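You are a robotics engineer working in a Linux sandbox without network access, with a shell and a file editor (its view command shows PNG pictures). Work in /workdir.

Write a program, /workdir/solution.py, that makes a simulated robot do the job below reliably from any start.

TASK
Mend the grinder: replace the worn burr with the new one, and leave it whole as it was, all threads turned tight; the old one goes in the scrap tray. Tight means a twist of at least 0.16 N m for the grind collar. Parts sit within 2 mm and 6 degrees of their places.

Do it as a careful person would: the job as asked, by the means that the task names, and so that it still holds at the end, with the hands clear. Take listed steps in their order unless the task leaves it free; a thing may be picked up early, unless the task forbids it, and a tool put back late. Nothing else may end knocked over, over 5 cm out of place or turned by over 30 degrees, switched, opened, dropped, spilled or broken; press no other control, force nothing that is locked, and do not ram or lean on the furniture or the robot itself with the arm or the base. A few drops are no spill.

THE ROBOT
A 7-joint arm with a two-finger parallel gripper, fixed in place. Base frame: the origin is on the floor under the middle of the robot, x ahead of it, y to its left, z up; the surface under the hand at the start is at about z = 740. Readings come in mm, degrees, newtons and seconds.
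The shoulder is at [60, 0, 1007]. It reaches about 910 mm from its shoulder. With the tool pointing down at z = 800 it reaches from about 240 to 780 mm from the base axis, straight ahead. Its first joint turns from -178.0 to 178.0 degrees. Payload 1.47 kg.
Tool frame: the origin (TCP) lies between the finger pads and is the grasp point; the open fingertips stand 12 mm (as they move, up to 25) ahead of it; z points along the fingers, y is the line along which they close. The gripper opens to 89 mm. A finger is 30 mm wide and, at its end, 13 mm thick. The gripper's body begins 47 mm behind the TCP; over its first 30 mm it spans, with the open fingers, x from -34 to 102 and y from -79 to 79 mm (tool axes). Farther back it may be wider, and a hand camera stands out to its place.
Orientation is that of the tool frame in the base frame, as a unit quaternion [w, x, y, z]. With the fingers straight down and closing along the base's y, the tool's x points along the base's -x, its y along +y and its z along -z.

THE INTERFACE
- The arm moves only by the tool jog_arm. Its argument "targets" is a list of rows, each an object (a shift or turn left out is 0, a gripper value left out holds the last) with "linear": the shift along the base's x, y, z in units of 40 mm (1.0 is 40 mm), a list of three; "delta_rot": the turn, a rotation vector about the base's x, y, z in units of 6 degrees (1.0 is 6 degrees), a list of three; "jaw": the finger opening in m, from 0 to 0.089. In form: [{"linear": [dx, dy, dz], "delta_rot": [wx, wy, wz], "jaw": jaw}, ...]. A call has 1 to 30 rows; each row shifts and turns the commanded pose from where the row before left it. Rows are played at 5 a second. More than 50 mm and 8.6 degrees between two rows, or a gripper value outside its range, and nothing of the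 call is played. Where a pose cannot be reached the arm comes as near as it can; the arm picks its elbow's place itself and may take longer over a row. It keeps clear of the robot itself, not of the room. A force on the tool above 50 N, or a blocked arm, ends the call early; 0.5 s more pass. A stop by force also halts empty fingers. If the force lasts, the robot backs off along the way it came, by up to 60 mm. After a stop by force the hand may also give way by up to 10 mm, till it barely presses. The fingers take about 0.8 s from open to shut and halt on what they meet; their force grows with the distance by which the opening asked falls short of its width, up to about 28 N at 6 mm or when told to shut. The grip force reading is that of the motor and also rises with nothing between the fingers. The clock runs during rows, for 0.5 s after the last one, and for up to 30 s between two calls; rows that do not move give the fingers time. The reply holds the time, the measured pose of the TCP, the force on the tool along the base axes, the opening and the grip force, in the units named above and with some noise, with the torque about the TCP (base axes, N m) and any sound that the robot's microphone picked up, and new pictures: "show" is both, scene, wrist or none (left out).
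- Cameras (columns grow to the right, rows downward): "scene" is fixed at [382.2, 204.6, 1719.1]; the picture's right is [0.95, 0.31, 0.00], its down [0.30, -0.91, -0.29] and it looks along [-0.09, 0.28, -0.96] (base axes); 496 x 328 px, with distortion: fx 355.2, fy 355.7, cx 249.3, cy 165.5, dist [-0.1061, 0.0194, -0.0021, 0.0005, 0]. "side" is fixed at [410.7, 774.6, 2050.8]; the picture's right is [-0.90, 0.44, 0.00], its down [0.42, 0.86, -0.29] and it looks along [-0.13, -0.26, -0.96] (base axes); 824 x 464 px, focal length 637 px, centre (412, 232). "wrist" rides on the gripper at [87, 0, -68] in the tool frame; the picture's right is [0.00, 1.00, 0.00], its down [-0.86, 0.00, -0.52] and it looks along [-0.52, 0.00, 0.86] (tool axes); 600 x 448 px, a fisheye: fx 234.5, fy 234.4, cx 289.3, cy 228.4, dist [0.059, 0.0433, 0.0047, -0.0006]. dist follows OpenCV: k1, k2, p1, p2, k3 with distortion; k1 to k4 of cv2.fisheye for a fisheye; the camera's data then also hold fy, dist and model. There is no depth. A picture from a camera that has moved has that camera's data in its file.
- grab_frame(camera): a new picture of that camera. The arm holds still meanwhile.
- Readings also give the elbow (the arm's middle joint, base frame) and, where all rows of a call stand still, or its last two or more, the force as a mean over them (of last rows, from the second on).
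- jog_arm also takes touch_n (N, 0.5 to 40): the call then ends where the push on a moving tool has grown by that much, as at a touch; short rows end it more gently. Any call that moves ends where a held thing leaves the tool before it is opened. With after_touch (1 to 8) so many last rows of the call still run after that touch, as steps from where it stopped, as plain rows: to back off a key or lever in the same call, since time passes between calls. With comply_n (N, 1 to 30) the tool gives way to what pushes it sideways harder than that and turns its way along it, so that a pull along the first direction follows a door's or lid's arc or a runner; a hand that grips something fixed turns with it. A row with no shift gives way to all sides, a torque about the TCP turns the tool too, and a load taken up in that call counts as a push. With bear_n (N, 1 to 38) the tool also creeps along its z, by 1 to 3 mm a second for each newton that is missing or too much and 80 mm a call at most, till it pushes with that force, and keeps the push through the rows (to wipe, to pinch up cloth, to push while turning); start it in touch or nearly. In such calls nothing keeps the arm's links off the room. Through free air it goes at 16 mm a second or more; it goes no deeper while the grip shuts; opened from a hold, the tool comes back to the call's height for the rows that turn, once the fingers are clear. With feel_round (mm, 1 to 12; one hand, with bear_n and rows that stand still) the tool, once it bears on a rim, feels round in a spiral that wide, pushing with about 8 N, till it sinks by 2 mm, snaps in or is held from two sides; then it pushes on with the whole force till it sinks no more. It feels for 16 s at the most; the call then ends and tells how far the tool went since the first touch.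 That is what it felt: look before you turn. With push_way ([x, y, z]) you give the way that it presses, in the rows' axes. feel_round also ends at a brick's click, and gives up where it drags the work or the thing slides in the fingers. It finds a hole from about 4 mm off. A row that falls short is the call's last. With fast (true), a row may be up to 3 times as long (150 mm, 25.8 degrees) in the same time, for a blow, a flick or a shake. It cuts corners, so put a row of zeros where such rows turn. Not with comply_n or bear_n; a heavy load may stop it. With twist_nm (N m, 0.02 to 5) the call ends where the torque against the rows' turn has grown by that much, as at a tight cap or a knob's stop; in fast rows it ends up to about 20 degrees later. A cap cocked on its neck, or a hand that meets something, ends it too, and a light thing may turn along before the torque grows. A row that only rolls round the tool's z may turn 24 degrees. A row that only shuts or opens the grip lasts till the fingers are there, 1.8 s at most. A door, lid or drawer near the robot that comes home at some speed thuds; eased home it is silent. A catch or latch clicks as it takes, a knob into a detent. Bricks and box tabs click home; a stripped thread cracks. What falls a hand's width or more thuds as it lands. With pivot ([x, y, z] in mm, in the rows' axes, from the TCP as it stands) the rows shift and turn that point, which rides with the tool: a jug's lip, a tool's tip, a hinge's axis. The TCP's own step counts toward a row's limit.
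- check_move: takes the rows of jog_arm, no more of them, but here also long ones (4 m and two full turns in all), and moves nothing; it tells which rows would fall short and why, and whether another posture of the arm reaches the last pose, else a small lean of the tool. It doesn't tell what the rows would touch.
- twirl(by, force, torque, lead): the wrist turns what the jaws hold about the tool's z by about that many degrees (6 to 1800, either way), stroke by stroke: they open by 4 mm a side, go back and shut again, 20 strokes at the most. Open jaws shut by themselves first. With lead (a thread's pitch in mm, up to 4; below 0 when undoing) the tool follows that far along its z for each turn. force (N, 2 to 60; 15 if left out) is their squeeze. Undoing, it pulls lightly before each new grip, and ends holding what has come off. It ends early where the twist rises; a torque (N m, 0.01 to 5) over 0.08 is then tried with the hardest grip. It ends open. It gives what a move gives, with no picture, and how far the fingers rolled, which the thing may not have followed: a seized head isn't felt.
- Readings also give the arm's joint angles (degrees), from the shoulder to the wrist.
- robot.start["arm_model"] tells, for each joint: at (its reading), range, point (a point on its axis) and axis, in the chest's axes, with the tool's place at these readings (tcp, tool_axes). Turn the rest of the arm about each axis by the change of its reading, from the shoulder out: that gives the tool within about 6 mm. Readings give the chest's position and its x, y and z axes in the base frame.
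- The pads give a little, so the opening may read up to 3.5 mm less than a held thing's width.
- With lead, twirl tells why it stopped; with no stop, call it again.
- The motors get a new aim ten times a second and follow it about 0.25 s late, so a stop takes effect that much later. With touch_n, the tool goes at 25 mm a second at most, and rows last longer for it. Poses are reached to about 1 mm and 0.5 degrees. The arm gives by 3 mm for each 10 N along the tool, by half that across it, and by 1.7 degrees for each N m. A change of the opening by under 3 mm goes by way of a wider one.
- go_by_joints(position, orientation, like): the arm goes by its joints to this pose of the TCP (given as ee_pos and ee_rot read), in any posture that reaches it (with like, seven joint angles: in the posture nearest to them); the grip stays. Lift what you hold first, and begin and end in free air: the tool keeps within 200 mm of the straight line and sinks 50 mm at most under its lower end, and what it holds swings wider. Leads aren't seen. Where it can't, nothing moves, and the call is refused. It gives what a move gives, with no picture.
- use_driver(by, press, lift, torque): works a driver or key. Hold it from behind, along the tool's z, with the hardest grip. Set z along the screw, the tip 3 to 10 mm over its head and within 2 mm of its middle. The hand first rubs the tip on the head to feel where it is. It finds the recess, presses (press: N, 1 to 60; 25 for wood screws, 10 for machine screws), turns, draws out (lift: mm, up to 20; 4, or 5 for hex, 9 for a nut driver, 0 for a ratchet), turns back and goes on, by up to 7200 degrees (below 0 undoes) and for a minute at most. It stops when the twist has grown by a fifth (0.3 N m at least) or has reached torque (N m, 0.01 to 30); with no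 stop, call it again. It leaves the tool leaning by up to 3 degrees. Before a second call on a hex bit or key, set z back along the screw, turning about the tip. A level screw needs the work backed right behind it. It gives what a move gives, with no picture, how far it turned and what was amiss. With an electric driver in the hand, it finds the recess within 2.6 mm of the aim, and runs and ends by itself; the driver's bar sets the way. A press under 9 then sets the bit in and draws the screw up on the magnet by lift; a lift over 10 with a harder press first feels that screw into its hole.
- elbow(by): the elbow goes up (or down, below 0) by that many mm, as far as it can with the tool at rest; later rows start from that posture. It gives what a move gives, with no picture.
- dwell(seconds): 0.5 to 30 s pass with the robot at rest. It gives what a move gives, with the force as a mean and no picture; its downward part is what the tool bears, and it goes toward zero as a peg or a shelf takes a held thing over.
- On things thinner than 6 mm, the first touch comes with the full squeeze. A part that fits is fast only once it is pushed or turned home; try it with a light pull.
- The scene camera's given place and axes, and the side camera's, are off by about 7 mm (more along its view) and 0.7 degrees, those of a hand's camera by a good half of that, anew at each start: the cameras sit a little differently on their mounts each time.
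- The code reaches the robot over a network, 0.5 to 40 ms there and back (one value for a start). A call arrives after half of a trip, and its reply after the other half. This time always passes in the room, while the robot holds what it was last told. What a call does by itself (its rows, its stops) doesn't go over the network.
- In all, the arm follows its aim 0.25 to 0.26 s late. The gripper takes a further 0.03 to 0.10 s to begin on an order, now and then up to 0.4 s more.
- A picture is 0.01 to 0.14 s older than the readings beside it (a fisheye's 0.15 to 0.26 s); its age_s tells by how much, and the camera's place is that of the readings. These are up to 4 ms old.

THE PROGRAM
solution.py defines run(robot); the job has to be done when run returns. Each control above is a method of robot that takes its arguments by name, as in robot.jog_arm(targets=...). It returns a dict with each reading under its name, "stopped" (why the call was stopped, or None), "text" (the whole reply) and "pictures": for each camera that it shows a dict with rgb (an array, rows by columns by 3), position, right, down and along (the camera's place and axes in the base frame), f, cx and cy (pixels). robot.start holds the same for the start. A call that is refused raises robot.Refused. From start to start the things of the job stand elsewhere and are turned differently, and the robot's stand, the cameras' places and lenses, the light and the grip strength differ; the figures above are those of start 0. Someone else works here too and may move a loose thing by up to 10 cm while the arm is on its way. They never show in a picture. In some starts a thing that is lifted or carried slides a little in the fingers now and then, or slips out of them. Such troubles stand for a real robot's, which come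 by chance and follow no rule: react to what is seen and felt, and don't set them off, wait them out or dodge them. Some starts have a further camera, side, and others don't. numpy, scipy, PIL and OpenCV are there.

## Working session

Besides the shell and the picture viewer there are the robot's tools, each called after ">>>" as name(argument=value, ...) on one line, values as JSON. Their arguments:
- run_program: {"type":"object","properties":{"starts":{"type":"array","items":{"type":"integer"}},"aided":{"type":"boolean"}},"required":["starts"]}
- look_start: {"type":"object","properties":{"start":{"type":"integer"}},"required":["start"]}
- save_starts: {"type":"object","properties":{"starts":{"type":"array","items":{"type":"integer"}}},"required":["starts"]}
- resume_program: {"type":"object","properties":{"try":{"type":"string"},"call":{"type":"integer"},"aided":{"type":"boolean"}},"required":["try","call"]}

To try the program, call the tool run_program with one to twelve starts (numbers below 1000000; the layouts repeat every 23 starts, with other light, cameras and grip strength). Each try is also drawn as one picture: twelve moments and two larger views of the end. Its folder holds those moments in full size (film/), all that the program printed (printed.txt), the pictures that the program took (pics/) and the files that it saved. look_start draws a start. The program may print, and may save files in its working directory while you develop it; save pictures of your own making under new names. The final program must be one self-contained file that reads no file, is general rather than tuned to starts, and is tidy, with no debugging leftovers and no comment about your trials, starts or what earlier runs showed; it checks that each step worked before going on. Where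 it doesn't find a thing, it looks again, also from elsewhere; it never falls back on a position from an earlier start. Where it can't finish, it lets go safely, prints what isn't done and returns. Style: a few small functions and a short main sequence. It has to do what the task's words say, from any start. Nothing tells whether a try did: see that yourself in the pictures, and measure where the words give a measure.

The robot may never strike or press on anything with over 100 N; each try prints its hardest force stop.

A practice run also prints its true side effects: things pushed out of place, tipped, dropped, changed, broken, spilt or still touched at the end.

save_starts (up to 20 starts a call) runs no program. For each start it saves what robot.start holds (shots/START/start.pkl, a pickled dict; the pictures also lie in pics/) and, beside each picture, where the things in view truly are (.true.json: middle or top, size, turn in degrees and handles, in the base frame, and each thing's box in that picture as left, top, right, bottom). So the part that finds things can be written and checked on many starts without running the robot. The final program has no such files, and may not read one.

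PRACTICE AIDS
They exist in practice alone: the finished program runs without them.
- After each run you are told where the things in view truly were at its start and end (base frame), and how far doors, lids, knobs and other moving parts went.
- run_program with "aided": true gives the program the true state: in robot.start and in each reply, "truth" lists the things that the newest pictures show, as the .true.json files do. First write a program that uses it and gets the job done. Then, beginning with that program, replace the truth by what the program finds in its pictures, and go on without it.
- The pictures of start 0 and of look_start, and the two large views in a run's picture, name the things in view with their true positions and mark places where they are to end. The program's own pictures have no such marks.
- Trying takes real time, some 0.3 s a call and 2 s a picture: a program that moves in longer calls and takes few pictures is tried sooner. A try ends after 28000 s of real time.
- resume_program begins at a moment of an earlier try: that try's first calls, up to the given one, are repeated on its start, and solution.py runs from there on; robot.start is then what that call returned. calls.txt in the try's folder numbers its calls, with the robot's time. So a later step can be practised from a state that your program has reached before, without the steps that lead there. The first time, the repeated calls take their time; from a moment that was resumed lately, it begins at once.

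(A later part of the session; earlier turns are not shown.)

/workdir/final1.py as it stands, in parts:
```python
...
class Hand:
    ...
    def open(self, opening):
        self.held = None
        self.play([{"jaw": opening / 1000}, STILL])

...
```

View /workdir/runs/034_start27/film.png

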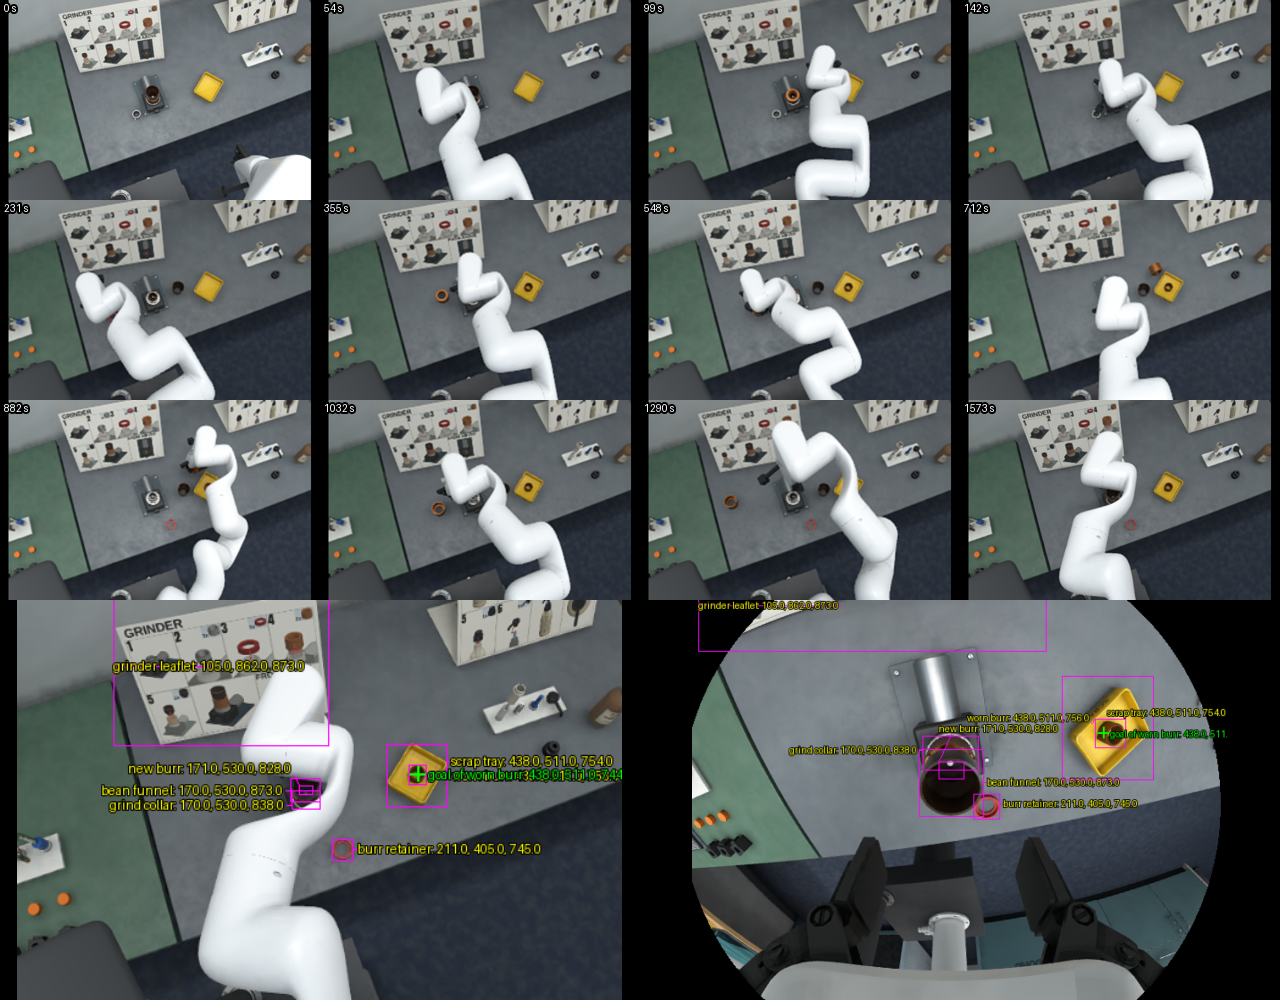

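```bash
cd /workdir; awk '/^#/{c=substr($1,2)+0} (c>=362 && c<=382) || (c>=574 && c<=640)' runs/034_start27/log.txt | grep -v check_move | cut -c1-200; python3 - <<'EOF'
import json
for l in open('/workdir/runs/034_start27/truth.jsonl'):
    j=json.loads(l)
    if 345<j['call']<400 or 550<j['call']<670:
        print(j['call'],[(t['name'].split()[1],t['centre'],t['tilt']) for t in j['truth'] if t['name'] in('burr retainer','grind collar') and 'centre' in t])
EOF
```

```text
#362 grab_frame n=0 {'camera': 'wrist'}
   .. cross_sight grind collar [ 43.4 602.4 779. ] -> [ 43.4 602.4 779. ]
== found grind collar [ 43.4 602.4 779. ] err (array([0.4, 0.4, 0. ]), 'yaw', 11.0, 'tilt', 0, 'call', 362) facing 1090.1 pose [-76.7   0. ]
>> lift grind collar 
#363 jog_arm n=9 {'touch_n': 6} t=377.4 p=[44.0, 602.9, 771.0] a=[-76.7, 0.0, -0.2] j7=3.9 F=[0.2, 0.3, -0.9] T=[-0.04, -0.01, -0.02] w=76.1 
#364 jog_arm n=1  t=378.1 p=[43.8, 602.5, 769.8] a=[-76.7, 0.0, -0.2] j7=4.0 F=[0.1, 0.0, -0.4] T=[0.02, -0.01, 0.0] w=76.1 
#365 jog_arm n=3  t=379.6 p=[43.8, 602.4, 769.3] a=[-76.7, 0.0, -0.2] j7=4.0 F=[-0.19, 0.01, 0.12] T=[0.02, -0.02, 0.0] w=57.3 
#366 jog_arm n=6 {'touch_n': 15} t=381.4 p=[44.2, 602.4, 795.2] a=[-76.7, 0.0, -0.2] j7=3.1 F=[-0.9, 0.3, -0.8] T=[0.06, 0.01, 0.0] w=57.7 
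>> insert  grind collar
#367 jog_arm n=4  t=382.7 p=[43.4, 602.6, 893.4] a=[-76.7, -0.1, -0.3] j7=0.3 F=[1.0, -0.1, -1.4] T=[0.0, 0.0, -0.01] w=57.7 
#368 jog_arm n=5  t=384.2 p=[172.2, 529.3, 896.5] a=[-91.6, 0.3, -0.0] j7=-2.0 F=[1.4, 0.7, 3.7] T=[0.08, -0.14, -0.04] w=56.9 
#369 jog_arm n=7 {'touch_n': 4} t=385.1 p=[172.3, 529.3, 896.7] a=[-91.6, 0.0, 0.2] j7=-1.9 F=[0.8, -0.6, 0.8] T=[-0.03, -0.05, -0.02] w=56.9 stopped in row 2: the force on the tool changed by as much
#370 jog_arm n=2  t=386.0 p=[170.8, 529.3, 903.7] a=[-91.5, -0.2, 0.0] j7=-2.1 F=[1.2, 0.3, -0.1] T=[-0.04, 0.01, 0.02] w=56.9 
#371 jog_arm n=9 {'touch_n': 4} t=387.3 p=[170.9, 530.3, 896.7] a=[-91.5, 0.0, 0.0] j7=-1.7 F=[-0.6, 1.4, -0.3] T=[0.04, -0.01, -0.01] w=56.9 stopped in row 4: the force on the tool changed by as much
#372 jog_arm n=2  t=388.2 p=[170.6, 529.4, 903.8] a=[-91.5, -0.2, 0.0] j7=-2.0 F=[-0.5, 0.2, -1.7] T=[-0.01, 0.01, -0.02] w=56.9 
#373 jog_arm n=9 {'touch_n': 4} t=389.5 p=[169.8, 530.2, 896.4] a=[-91.5, 0.5, 0.2] j7=-1.7 F=[0.3, 1.2, 1.0] T=[0.05, -0.02, 0.01] w=56.9 stopped in row 4: the force on the tool changed by as much a
#374 jog_arm n=1  t=390.2 p=[170.4, 529.6, 897.3] a=[-91.9, -0.3, -0.2] j7=-1.5 F=[0.1, 0.5, 1.5] T=[0.05, -0.04, -0.01] w=56.9 
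#375 jog_arm n=1  t=390.9 p=[170.3, 529.9, 897.1] a=[-91.9, -0.3, -0.2] j7=-1.5 F=[0.6, 0.0, 0.9] T=[0.02, -0.01, -0.04] w=56.9 
>> release  grind collar
#376 jog_arm n=2  t=392.1 p=[170.6, 530.0, 895.8] a=[-91.9, -0.3, -0.2] j7=-1.5 F=[0.35, 0.01, 0.52] T=[-0.03, 0.05, 0.0] w=75.9 
#377 jog_arm n=4  t=393.4 p=[170.5, 529.4, 926.6] a=[-91.9, -0.3, -0.2] j7=-2.5 F=[-0.4, 0.2, 0.2] T=[-0.01, 0.01, -0.01] w=75.9 
>> tighten  
>> find grind collar 
#379 jog_arm n=2  t=394.3 p=[170.2, 529.7, 958.7] a=[-91.9, -0.3, -0.2] j7=-3.3 F=[-0.6, 0.0, -0.1] T=[-0.02, 0.02, 0.02] w=75.9 
#380 jog_arm n=3  t=395.5 p=[154.0, 444.7, 957.5] a=[-101.8, 0.2, -0.0] j7=-1.5 F=[0.0, 0.6, 0.0] T=[-0.02, -0.03, 0.0] w=75.9 
#381 jog_arm n=2  t=396.4 p=[153.9, 445.1, 957.4] a=[-101.8, -0.0, -0.2] j7=-1.5 F=[0.28, 0.28, -0.26] T=[-0.02, 0.01, -0.02] w=75.9 
#382 grab_frame n=0 {'camera': 'wrist'}
   .. find_face grind collar [170. 530. 857.] 26 -> None
   .. find_face grind collar [170. 530. 869.] 26 -> None
   .. find_face grind collar [170.3 530.  779. ] 130 -> None
>> survey  
#574 grab_frame n=0 {'camera': 'wrist'}
   .. cross_sight grind collar [  7.2 549.  779. ] -> [  7.2 549.  779. ]
== found grind collar [  7.2 549.  779. ] err (array([0.2, 0. , 0. ]), 'yaw', 154.0, 'tilt', 0, 'call', 574) facing 1299.9 pose [-226.8    0. ]
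>> lift grind collar 
#575 jog_arm n=9 {'touch_n': 6} t=623.5 p=[7.3, 549.6, 771.4] a=[133.1, 0.0, 0.1] j7=152.1 F=[0.0, 0.3, 0.7] T=[0.03, 0.0, 0.0] w=76.2 
#576 jog_arm n=1  t=624.2 p=[7.2, 549.5, 770.0] a=[133.1, 0.0, 0.1] j7=152.2 F=[-0.1, -0.7, -1.4] T=[-0.01, -0.01, 0.01] w=76.2 
#577 jog_arm n=1  t=624.9 p=[7.2, 549.5, 770.1] a=[133.1, 0.0, 0.1] j7=152.2 F=[-0.7, -0.3, 1.1] T=[0.02, 0.02, 0.0] w=76.2 
#578 jog_arm n=1  t=625.6 p=[7.2, 549.5, 770.1] a=[133.1, 0.0, 0.1] j7=152.2 F=[-0.9, -0.2, 0.5] T=[-0.01, -0.01, 0.01] w=76.2 
#579 jog_arm n=1  t=626.3 p=[6.8, 548.5, 770.0] a=[133.1, 0.0, 0.1] j7=152.2 F=[0.0, 0.2, 0.7] T=[0.02, -0.04, 0.01] w=76.2 
#580 jog_arm n=1  t=627.0 p=[6.9, 548.7, 770.2] a=[133.1, -0.1, 0.0] j7=152.2 F=[-0.4, -0.3, 0.0] T=[-0.02, -0.02, 0.02] w=76.2 
#581 jog_arm n=3  t=628.5 p=[7.6, 548.3, 770.5] a=[133.1, -0.1, 0.2] j7=152.0 F=[0.1, 0.1, 0.17] T=[-0.01, 0.01, 0.01] w=57.0 
#582 jog_arm n=6 {'touch_n': 15} t=630.2 p=[7.3, 549.2, 795.9] a=[133.1, -0.1, 0.2] j7=151.1 F=[0.0, -0.4, -0.2] T=[-0.03, -0.01, 0.0] w=57.0 
>> insert  grind collar
#583 jog_arm n=4  t=631.7 p=[7.3, 549.4, 892.5] a=[133.1, -0.1, 0.2] j7=148.2 F=[-0.3, 0.1, -1.1] T=[-0.01, -0.02, 0.01] w=57.0 
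#584 jog_arm n=17  t=635.6 p=[170.5, 531.1, 892.4] a=[-91.8, -0.0, -0.2] j7=0.3 F=[-0.6, 0.0, 0.0] T=[0.01, -0.02, -0.01] w=56.8 
#585 jog_arm n=7 {'touch_n': 4} t=637.2 p=[170.4, 531.8, 878.8] a=[-91.8, 0.1, -0.1] j7=1.0 F=[-1.1, 1.2, -0.3] T=[0.06, -0.04, -0.01] w=56.8 stopped in row 6: the force on the tool changed by as much
#586 jog_arm n=2  t=638.1 p=[170.3, 530.7, 886.2] a=[-91.9, -0.1, -0.1] j7=0.8 F=[-0.2, -0.2, -0.9] T=[-0.02, -0.01, -0.02] w=56.8 
#587 jog_arm n=5 {'touch_n': 4} t=639.4 p=[170.8, 530.9, 879.5] a=[-91.9, -0.0, -0.2] j7=1.0 F=[0.1, -0.6, -0.3] T=[0.04, -0.01, 0.01] w=56.8 stopped in row 4: the force on the tool changed by as much
#588 jog_arm n=2  t=640.3 p=[170.7, 530.5, 887.5] a=[-91.9, -0.0, -0.2] j7=0.7 F=[0.4, -0.3, -1.1] T=[0.01, 0.0, 0.01] w=56.8 
#589 jog_arm n=5 {'touch_n': 4} t=641.7 p=[170.6, 531.0, 879.4] a=[-91.8, 0.2, -0.1] j7=0.9 F=[-0.7, 0.9, 0.0] T=[0.03, 0.05, 0.03] w=56.8 stopped in row 4: the force on the tool changed by as much a
#590 jog_arm n=1  t=642.4 p=[170.4, 530.5, 879.7] a=[-91.8, -0.2, 0.2] j7=1.2 F=[-0.5, 0.6, 0.2] T=[0.06, 0.05, 0.01] w=56.8 
#591 jog_arm n=1  t=643.1 p=[170.5, 530.4, 879.6] a=[-91.8, -0.2, 0.2] j7=1.3 F=[0.0, 1.0, 0.8] T=[0.1, 0.02, 0.0] w=56.8 
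#592 jog_arm n=1  t=643.8 p=[170.1, 530.5, 879.6] a=[-91.8, -0.0, -0.2] j7=1.0 F=[1.9, 0.8, 0.5] T=[-0.02, -0.04, -0.01] w=56.8 
>> release  grind collar
#593 jog_arm n=2  t=645.1 p=[169.8, 530.2, 879.2] a=[-91.8, -0.0, -0.2] j7=1.0 F=[0.09, -0.07, 0.31] T=[-0.03, -0.03, 0.01] w=76.4 
#594 jog_arm n=4  t=646.4 p=[169.4, 529.7, 909.6] a=[-91.8, -0.0, -0.2] j7=-0.3 F=[-0.2, 0.5, 0.3] T=[0.02, -0.02, 0.0] w=76.4 
>> tighten  
>> find grind collar 
#596 jog_arm n=2  t=647.3 p=[169.6, 530.1, 939.4] a=[-91.9, -0.0, -0.2] j7=-1.4 F=[-0.3, 0.7, -0.3] T=[0.0, -0.02, -0.02] w=76.4 
#597 jog_arm n=3  t=648.5 p=[152.2, 443.9, 938.6] a=[-101.9, 0.2, -0.0] j7=-0.9 F=[0.9, -0.5, 0.3] T=[0.0, 0.03, 0.0] w=76.4 
#598 jog_arm n=2  t=649.4 p=[152.0, 444.4, 938.8] a=[-101.8, 0.0, 0.0] j7=-0.8 F=[0.21, -0.06, -0.05] T=[0.01, -0.03, -0.03] w=76.4 
#599 grab_frame n=0 {'camera': 'wrist'}
   .. find_face grind collar [170. 530. 857.] 26 -> [170.9 519.9 862. ]
#601 jog_arm n=1  t=650.2 p=[152.0, 434.7, 939.2] a=[-102.3, -0.1, -0.1] j7=-1.8 F=[-0.2, 0.0, -0.6] T=[-0.02, -0.01, 0.03] w=76.4 
#602 jog_arm n=2  t=651.1 p=[152.0, 435.1, 939.5] a=[-102.3, -0.1, -0.1] j7=-1.8 F=[0.0, -0.02, 0.15] T=[-0.02, 0.04, 0.0] w=76.4 
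#603 grab_frame n=0 {'camera': 'wrist'}
   .. find_face grind collar [170.9 519.9 857. ] 12 -> None
   .. find_face grind collar [170. 530. 869.] 26 -> [172.3 520.8 870.7]
#605 jog_arm n=1  t=652.0 p=[153.4, 435.6, 940.5] a=[-102.3, 0.0, 0.0] j7=-1.9 F=[-0.3, 0.2, -0.4] T=[-0.01, 0.02, -0.01] w=76.4 
#606 jog_arm n=2  t=652.9 p=[153.2, 435.5, 940.4] a=[-102.3, -0.1, -0.1] j7=-1.9 F=[-0.14, 0.13, 0.4] T=[-0.01, 0.0, 0.0] w=76.4 
#607 grab_frame n=0 {'camera': 'wrist'}
   .. find_face grind collar [172.3 520.8 869. ] 12 -> [172.2 520.6 870.7]
#608 jog_arm n=2  t=653.9 p=[153.2, 435.6, 940.4] a=[-102.3, -0.1, -0.1] j7=-1.9 F=[0.1, -0.18, -0.1] T=[-0.01, -0.03, 0.01] w=76.4 
#609 jog_arm n=18  t=658.0 p=[171.5, 520.3, 920.3] a=[37.9, 0.1, -0.1] j7=-128.5 F=[-0.4, -0.4, -0.7] T=[0.02, -0.01, 0.01] w=76.4 
#610 jog_arm n=1  t=658.7 p=[171.6, 519.5, 934.1] a=[37.6, 0.1, -0.2] j7=-129.0 F=[-0.5, -0.4, -1.2] T=[0.02, 0.02, 0.01] w=76.4 
#611 jog_arm n=1 {'touch_n': 6} t=660.4 p=[172.7, 521.3, 905.4] a=[37.6, 0.1, -0.2] j7=-127.5 F=[1.1, -0.6, -0.2] T=[0.0, 0.0, -0.02] w=76.4 
#612 jog_arm n=2  t=661.3 p=[172.5, 521.4, 905.8] a=[37.7, 0.1, -0.2] j7=-127.5 F=[-0.11, -0.08, 0.06] T=[0.02, 0.01, -0.01] w=76.4 
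#613 grab_frame n=0 {'camera': 'wrist'}
   .. cross_sight grind collar [172.2 520.7 869. ] -> [172.2 520.7 872.8]
== found grind collar [172.2 520.7 872.8] err (array([  1.2,  -6.3, -13.2]), 'yaw', -66.0, 'tilt', 20, 'call', 613) facing 1435.1 pose [37.8  0. ]
!! TROUBLE in tighten  : the grind collar does not sit right
>> let_go  
#614 jog_arm n=2  t=662.5 p=[172.5, 521.4, 905.7] a=[38.2, 0.1, -0.2] j7=-127.9 F=[-0.01, -0.17, -0.06] T=[0.01, 0.03, -0.01] w=88.4 
#615 jog_arm n=2 {'touch_n': 15} t=663.8 p=[171.8, 520.8, 924.4] a=[38.2, -0.0, -0.3] j7=-128.8 F=[-0.5, 0.3, -0.4] T=[0.01, -0.01, 0.01] w=88.4 
#616 jog_arm n=1  t=664.5 p=[171.7, 520.8, 924.4] a=[38.2, -0.0, -0.3] j7=-128.8 F=[0.3, 0.4, -0.7] T=[0.0, 0.0, -0.02] w=88.4 
>> put_on grind collar 
>> find grind collar 
#618 jog_arm n=18  t=668.6 p=[153.3, 437.2, 924.6] a=[-102.2, 0.0, 0.3] j7=-0.7 F=[-0.2, 0.3, -0.1] T=[-0.04, -0.02, 0.0] w=88.4 
#619 jog_arm n=2  t=669.5 p=[153.1, 437.3, 924.5] a=[-102.1, 0.1, 0.2] j7=-0.8 F=[-0.02, -0.08, -0.47] T=[0.03, -0.02, 0.03] w=88.4 
#620 grab_frame n=0 {'camera': 'wrist'}
   .. find_face grind collar [170. 530. 857.] 26 -> None
   .. find_face grind collar [170. 530. 869.] 26 -> [172.2 520.9 870.8]
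#621 jog_arm n=2  t=670.8 p=[153.0, 436.9, 924.6] a=[-102.3, 0.1, 0.2] j7=-0.6 F=[-0.18, 0.02, -0.03] T=[0.02, 0.03, 0.01] w=76.4 
#622 jog_arm n=18  t=674.9 p=[171.5, 521.0, 920.9] a=[117.7, -0.2, 0.3] j7=146.0 F=[0.5, -0.3, -1.1] T=[-0.02, 0.01, -0.03] w=76.4 
#623 jog_arm n=1  t=675.6 p=[171.3, 519.4, 934.8] a=[117.9, -0.2, 0.3] j7=145.3 F=[0.6, -0.3, -0.6] T=[0.01, 0.02, -0.01] w=76.4 
#624 jog_arm n=1 {'touch_n': 6} t=677.3 p=[171.4, 520.3, 905.0] a=[117.9, -0.2, 0.3] j7=146.2 F=[-0.6, -0.4, 0.2] T=[-0.01, 0.01, -0.03] w=76.4 
#625 jog_arm n=2  t=678.2 p=[171.4, 520.1, 905.1] a=[117.9, -0.2, 0.3] j7=146.2 F=[0.2, -0.1, -0.15] T=[0.02, -0.01, -0.01] w=76.4 
#626 grab_frame n=0 {'camera': 'wrist'}
   .. cross_sight grind collar [172.2 521.  869. ] -> [172.2 521.  869.2]
== found grind collar [172.2 521.  869.2] err (array([  1.2,  -6. , -16.8]), 'yaw', -66.0, 'tilt', 20, 'call', 626) facing 1435.1 pose [-242.2    0. ]
>> lift grind collar 
#627 jog_arm n=9 {'touch_n': 6} t=680.5 p=[171.7, 520.4, 861.7] a=[117.9, -0.1, 0.3] j7=147.8 F=[0.0, 0.0, -0.3] T=[-0.02, 0.0, 0.02] w=76.4 
#628 jog_arm n=1  t=681.2 p=[171.7, 520.4, 859.5] a=[117.9, -0.2, 0.3] j7=147.8 F=[0.1, 0.0, 0.6] T=[0.01, 0.01, 0.03] w=76.4 
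#629 jog_arm n=1  t=682.0 p=[171.4, 521.4, 859.8] a=[117.9, 0.2, -0.1] j7=148.4 F=[-0.9, 1.0, 0.1] T=[-0.01, 0.02, -0.01] w=76.4 
#630 jog_arm n=1  t=682.7 p=[171.8, 520.9, 860.1] a=[117.9, 0.2, -0.1] j7=148.3 F=[-0.2, -0.1, 0.7] T=[0.01, -0.03, 0.0] w=76.4 
#631 jog_arm n=3  t=684.2 p=[174.4, 522.7, 862.5] a=[117.3, -0.0, -0.3] j7=148.6 F=[2.55, 1.29, 1.26] T=[0.07, -0.07, -0.03] w=56.7 
>> unscrew  
#632 jog_arm n=26 {'twist_nm': 0.9} t=689.9 p=[172.0, 521.4, 862.2] a=[37.8, -0.0, 0.5] j7=-109.0 F=[0.17, 1.19, 3.61] T=[0.03, 0.07, -0.03] w=56.7 
#633 jog_arm n=2  t=691.0 p=[171.8, 521.0, 860.5] a=[37.8, 0.1, -0.2] j7=-108.9 F=[-0.01, 0.07, 0.69] T=[-0.04, 0.01, -0.03] w=68.5 
#634 jog_arm n=13  t=694.2 p=[171.8, 520.3, 860.4] a=[118.0, -0.1, 0.2] j7=147.6 F=[0.1, 0.0, -0.3] T=[-0.01, 0.01, -0.03] w=68.5 
#635 jog_arm n=1  t=695.0 p=[169.9, 530.0, 860.4] a=[118.2, -0.1, 0.2] j7=148.2 F=[0.0, 0.0, 0.1] T=[0.04, -0.02, -0.01] w=68.5 
#636 jog_arm n=3  t=696.5 p=[169.9, 529.7, 860.1] a=[118.2, -0.1, 0.2] j7=148.2 F=[0.18, 0.02, 0.06] T=[0.0, 0.0, -0.02] w=37.8 
#637 jog_arm n=26 {'twist_nm': 0.9} t=703.0 p=[167.7, 528.9, 864.4] a=[-0.3, 0.1, -0.1] j7=-73.1 F=[-0.7, 0.1, 0.3] T=[0.02, -0.01, 0.01] w=0.0 stopped in row 22: the force on the tool passed its limi
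!! TROUBLE in unscrew  : the grind collar slipped out of the fingers
>> let_go  
#638 jog_arm n=2  t=704.1 p=[167.7, 529.0, 865.1] a=[-0.3, 0.0, 0.0] j7=-73.1 F=[-0.02, -0.53, 1.63] T=[0.05, -0.03, 0.03] w=11.8 
#639 jog_arm n=6 {'touch_n': 15} t=706.9 p=[167.9, 529.7, 921.5] a=[-0.3, -0.0, -0.1] j7=-76.0 F=[-0.7, -0.1, 0.5] T=[0.03, 0.03, 0.0] w=11.8 
#640 jog_arm n=1  t=707.6 p=[168.8, 529.4, 920.5] a=[-0.3, 0.1, -0.1] j7=-76.1 F=[-0.3, -0.4, 0.1] T=[-0.01, -0.01, -0.04] w=11.8 
>> put_on grind collar 
>> find grind collar 
348 [('retainer', [170.0, 531.0, 838.0], 0), ('collar', [43.0, 602.0, 759.0], 0)]
352 [('retainer', [170.0, 531.0, 838.0], 0), ('collar', [43.0, 602.0, 759.0], 0)]
355 [('retainer', [170.0, 531.0, 838.0], 0), ('collar', [43.0, 602.0, 759.0], 0)]
362 [('collar', [43.0, 602.0, 759.0], 0)]
382 [('retainer', [170.0, 543.0, 836.0], 46), ('collar', [163.0, 716.0, 759.0], 180)]
386 [('retainer', [170.0, 543.0, 836.0], 46), ('collar', [163.0, 716.0, 759.0], 180)]
390 [('retainer', [170.0, 543.0, 836.0], 46), ('collar', [163.0, 716.0, 759.0], 180)]
394 [('retainer', [170.0, 543.0, 836.0], 46), ('collar', [163.0, 716.0, 759.0], 180)]
398 [('retainer', [170.0, 543.0, 836.0], 46), ('collar', [163.0, 716.0, 759.0], 180)]
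556 [('collar', [7.0, 549.0, 759.0], 0)]
563 [('retainer', [170.0, 543.0, 836.0], 46), ('collar', [7.0, 549.0, 759.0], 0)]
567 [('retainer', [170.0, 543.0, 836.0], 46), ('collar', [7.0, 549.0, 759.0], 0)]
574 [('collar', [7.0, 549.0, 759.0], 0)]
599 [('retainer', [170.0, 543.0, 836.0], 46), ('collar', [171.0, 527.0, 856.0], 20)]
603 [('retainer', [170.0, 543.0, 836.0], 46), ('collar', [171.0, 527.0, 856.0], 20)]
607 [('retainer', [170.0, 543.0, 836.0], 46), ('collar', [171.0, 527.0, 856.0], 20)]
613 [('retainer', [170.0, 543.0, 836.0], 46), ('collar', [171.0, 527.0, 856.0], 20)]
620 [('retainer', [170.0, 543.0, 836.0], 46), ('collar', [171.0, 527.0, 856.0], 20)]
626 [('retainer', [170.0, 543.0, 836.0], 46), ('collar', [171.0, 527.0, 856.0], 20)]
644 [('retainer', [211.0, 405.0, 745.0], 180), ('collar', [412.0, 612.0, 769.0], 90)]
648 [('retainer', [211.0, 405.0, 745.0], 180), ('collar', [412.0, 612.0, 769.0], 90)]
654 [('retainer', [211.0, 405.0, 745.0], 180), ('collar', [412.0, 612.0, 769.0], 90)]
659 [('retainer', [211.0, 405.0, 745.0], 180), ('collar', [412.0, 612.0, 769.0], 90)]
663 [('retainer', [211.0, 405.0, 745.0], 180), ('collar', [412.0, 612.0, 769.0], 90)]
667 [('retainer', [211.0, 405.0, 745.0], 180), ('collar', [412.0, 612.0, 769.0], 90)]
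```

```bash
cd /workdir; ls; cat mk.sh; wc -l src/*.py; cat src/head.py src/motion.py
```

```text
__pycache__
camlib.py
data.py
e1.py
e10.py
e11.py
e2.py
e3.py
e4.py
e5.py
e6.py
e7.py
e8.py
e9.py
final1.py
lf.py
lib.py
lib_old.py
ls_starts.py
mk.sh
mos.py
mounts.pkl
pics
rep.py
rp.py
runs
shots
slips.py
solution.py
src
start0
t1.py
t10.py
t11.py
t12.py
t13.py
t14.py
t15.py
t16.py
t17.py
t18.py
t19.py
t2.py
t20.py
t21.py
t22.py
t23.py
t24.py
t25.py
t26.py
t27.py
t28.py
t29.py
t3.py
t30.py
t31.py
t4.py
t5.py
t6.py
t7.py
t8.py
t9.py
v
#!/bin/bash
cd /workdir; cat "${@/#/src/}" > solution.py; python3 -m py_compile solution.py
    45 src/dbg.py
    58 src/head.py
    47 src/ins.py
   492 src/job.py
   409 src/job0.py
   380 src/job1.py
   478 src/job2.py
   484 src/job3.py
   106 src/motion.py
    94 src/motion0.py
   101 src/motion1.py
     1 src/plan.py
   286 src/vision.py
    66 src/vision0.py
   275 src/vision1.py
    76 src/x1.py
    34 src/x2.py
    24 src/x3.py
    12 src/x4.py
    33 src/x5.py
  3501 total
"""Mends the grinder: takes it apart, scraps the worn burr, fits the new one and puts it together again.

Lengths are in mm and angles in degrees, in the base frame. A hand pose is (x, y, z, yaw, pitch, roll),
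with the fingers down at zero angles. The place of a part is the middle of its top face.
"""
from collections import defaultdict, namedtuple
from contextlib import suppress

import cv2
import numpy as np
from scipy import ndimage, optimize
from scipy.spatial.transform import Rotation

TABLE = 740.0
HOLDER_TOP = TABLE + 88
# The holder, the housing and the motor as round posts: how far behind the burr's axis, height and radius.
GRINDER_BODY = (0, 88, 32), (0, 73, 48), (65, 54, 24), (100, 54, 26)
TRAY_FLOOR, TRAY_RIM, TRAY_SIZE = TABLE + 4, TABLE + 28, (100, 120)
THREAD_RISE, THREAD_TURN = 1.5 / 360, 1075  # mm for each degree, and degrees from loose to tight
TIGHT = 0.26  # N m, with a margin over the 0.16 asked for

# bore, radius, foot: the radii of its top opening, its body and its lower end; seat: its place's height in the grinder;
# entry: the depth of its close fit; grip: the TCP's height over its place; symmetry: the turn that leaves it as it was;
# redness: the range of log(red / green) seen from above; tilts: the ways it can come to rest, other than upright.
Part = namedtuple("Part", "name height bore radius foot seat entry grip symmetry redness tilts")
FUNNEL = Part("bean funnel", 52, 25.1, 27.5, 16, TABLE + 159, 10, -10, 360, (0.15, 0.7), (63, 90, 180))
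COLLAR = Part("grind collar", 39, 18.6, 28.3, 28.3, TABLE + 117, 6, -9, 360, (-0.1, 0.75), (90, 180))
RETAINER = Part("burr retainer", 11, 14.1, 22.5, 22.5, TABLE + 104, 7, 14, 360, (0.25, 1.5), (90, 180))
WORN_BURR = Part("worn burr", 24, 15.15, 18.5, 18.5, TABLE + 100, 12, 15, 180, (0.2, 0.9), (90, 180))
NEW_BURR = WORN_BURR._replace(name="new burr", redness=(-0.2, 0.15))
Match = namedtuple("Match", "score middle tilt bearing")
Tray = namedtuple("Tray", "middle rim whole filled")

UP = np.array([0, 0, 1.0])
SHOULDER = np.array([60.0, 0])
STEEPEST = (-25, 65)  # the pitches between which the hand clears the table
CAMERA_REACH = 87  # the hand camera stands this far out along the tool's x
CAMERA_SEAT = np.array([0, -39.3, -102.2])  # the same camera from the TCP, in its own axes
POINTING_DOWN = Rotation.from_quat([0, 1, 0, 0])
STILL = {"linear": [0, 0, 0]}
BEARINGS = np.arange(0, 360, 2)
SPOKES = np.c_[np.cos(np.radians(BEARINGS)), np.sin(np.radians(BEARINGS)), 0 * BEARINGS]


class Trouble(Exception):
    """A step did not work out."""


def require(condition, trouble):
    if not condition:
        raise Trouble(trouble)


def apart(a, b):
    """Level distance between points."""
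    return np.linalg.norm(a[..., :2] - b[..., :2], axis=-1)


# ---------------------------------------------------------------- moving

def attitude(pose):
    return Rotation.from_euler("ZYX", pose[3:], degrees=True) * POINTING_DOWN


def nearest_turn(angle, to, period):
    return angle + period * round((to - angle) / period)


def easy_yaw(place):
    """The yaw that leaves the last joint in the middle of its range here; the camera is then on the outer side."""
    x, y = place[:2] - SHOULDER
    return np.degrees(np.arctan2(y, x)) - 180


def pose_for(place, offset, yaw, pitch=0):
    """The hand pose that brings the point at this offset from the TCP, in tool axes, to the place."""
    pose = np.r_[place, yaw, pitch, 0]
    pose[:3] -= attitude(pose).apply(offset)
    return pose


def rows_between(start, goal, step, turn):
    change = goal - start
    count = int(np.ceil(max(1, np.linalg.norm(change[:3]) / step, np.linalg.norm(change[3:]) / turn)))
    turns = [attitude(start + change * k / count) for k in range(count + 1)]
    return [{"linear": (change[:3] / count / 40).tolist(), "delta_rot": ((b * a.inv()).as_rotvec(degrees=True) / 6).tolist()}
            for a, b in zip(turns, turns[1:])]


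def hand_outline(pose, opening):
    """Points on the fingers, open and closing, the gripper's body, the camera and the wrist, at this pose."""
    fingers = [(x, side * (opening / 2 + out), z) for x in (-15, 0, 15) for side in (-1, 1)
               for out, z in ((-6, 22), (3, 22), (13, 22), (20, 2), (24, -10), (36, -35))]
    body = [(x, y, -47) for x in (-34, 0, 34) for y in (-79, -40, 0, 40, 79)]
    camera = [(x, y, -47) for x in (60, 85, 110) for y in (-28, 0, 28)]
    inward = np.sin(np.radians(easy_yaw(pose) - pose[3]))
    neck = [(-50, y, z) for y in (-35, 0, 35) for z in (-120, -160)]
    wrist = [(x, y * inward, z) for x, y in ((-70, -45), (-70, 0), (-70, 45), (-70, 90), (-70, 135), (-30, 190), (20, 250))
             for z in (-200, -250, -300)]
    return pose[:3] + attitude(pose).apply(fingers + body + camera + neck + wrist)


class Hand:
    """Moves the tool to absolute poses by keeping track of the pose that the arm was last told."""

    def __init__(self, robot):
        self.robot, self.reply = robot, robot.start
        self.rough_yaw = easy_yaw(np.array(self.reply["ee_pos"])) - self.reply["joint angles"][6]
        self.aim, self.doubt = self.pose, 1.0
        self.held, self.held_width = None, 0

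    @property
    def pose(self):
        w, x, y, z = self.reply["ee_rot"]
        angles = (Rotation.from_quat([x, y, z, w]) * POINTING_DOWN.inv()).as_euler("ZYX", degrees=True)
        return np.r_[self.reply["ee_pos"], nearest_turn(angles[0], self.rough_yaw, 360), angles[1:]]

    def can_reach(self, *poses):
        rows = [row for a, b in zip((self.aim, *poses), poses) for row in rows_between(a, b, 400, 90)]
        return "would fall short" not in self.robot.check_move(targets=rows)

    def play(self, rows, **options):
        for first in range(0, len(rows), 30):
            self.reply = self.robot.jog_arm(targets=rows[first:first + 30], **options)
            if self.reply["stopped"] or "out of reach" in self.reply["text"]:
                return False
        return True

    def move(self, goal=None, z=None, yaw=None, step=40, turn=8, rest=0, loaded=False, **options):
        """Goes straight to the goal, or to that height or yaw. Tells whether it got there without a stop."""
        start, goal = self.aim, np.array(self.aim if goal is None else goal)
        goal[2:4] = goal[2] if z is None else z, goal[3] if yaw is None else yaw
        self.rough_yaw = (start[3] + goal[3]) / 2
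        arrived = self.play(rows_between(start, goal, step, turn) + [STILL] * rest, **options)
        if not arrived or "bear_n" in options:
            self.aim, self.doubt = self.pose, 0.5
        elif loaded:
            self.aim = goal
        else:
            scatter = (0.35 + min(np.linalg.norm(goal - start), 40) / 40) ** 2
            weight = self.doubt / (self.doubt + scatter)
            self.aim, self.doubt = goal + weight * (self.pose - goal), self.doubt * (1 - weight) + 0.01
        if self.held and self.reply["width"] < self.held_width - 8:
            part, self.held = self.held, None
            raise Trouble(f"the {part.name} slipped out of the fingers")
        return arrived

    def centre_on(self, goal):
        for _ in range(6):
            self.move(goal)
            if apart(self.pose, goal) < 0.45:
                break

    def open(self, opening):
        self.held = None
        self.play([{"jaw": opening / 1000}, STILL])

    def close_on(self, part):
        self.play([{"jaw": 0}, STILL, STILL])
        width = self.reply["width"]
        require(min(part.height, 2 * part.radius) - 4 < width < 2 * part.radius + 12, f"the fingers missed the {part.name}")
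        self.held, self.held_width = part, min(width, 2 * part.radius)
```

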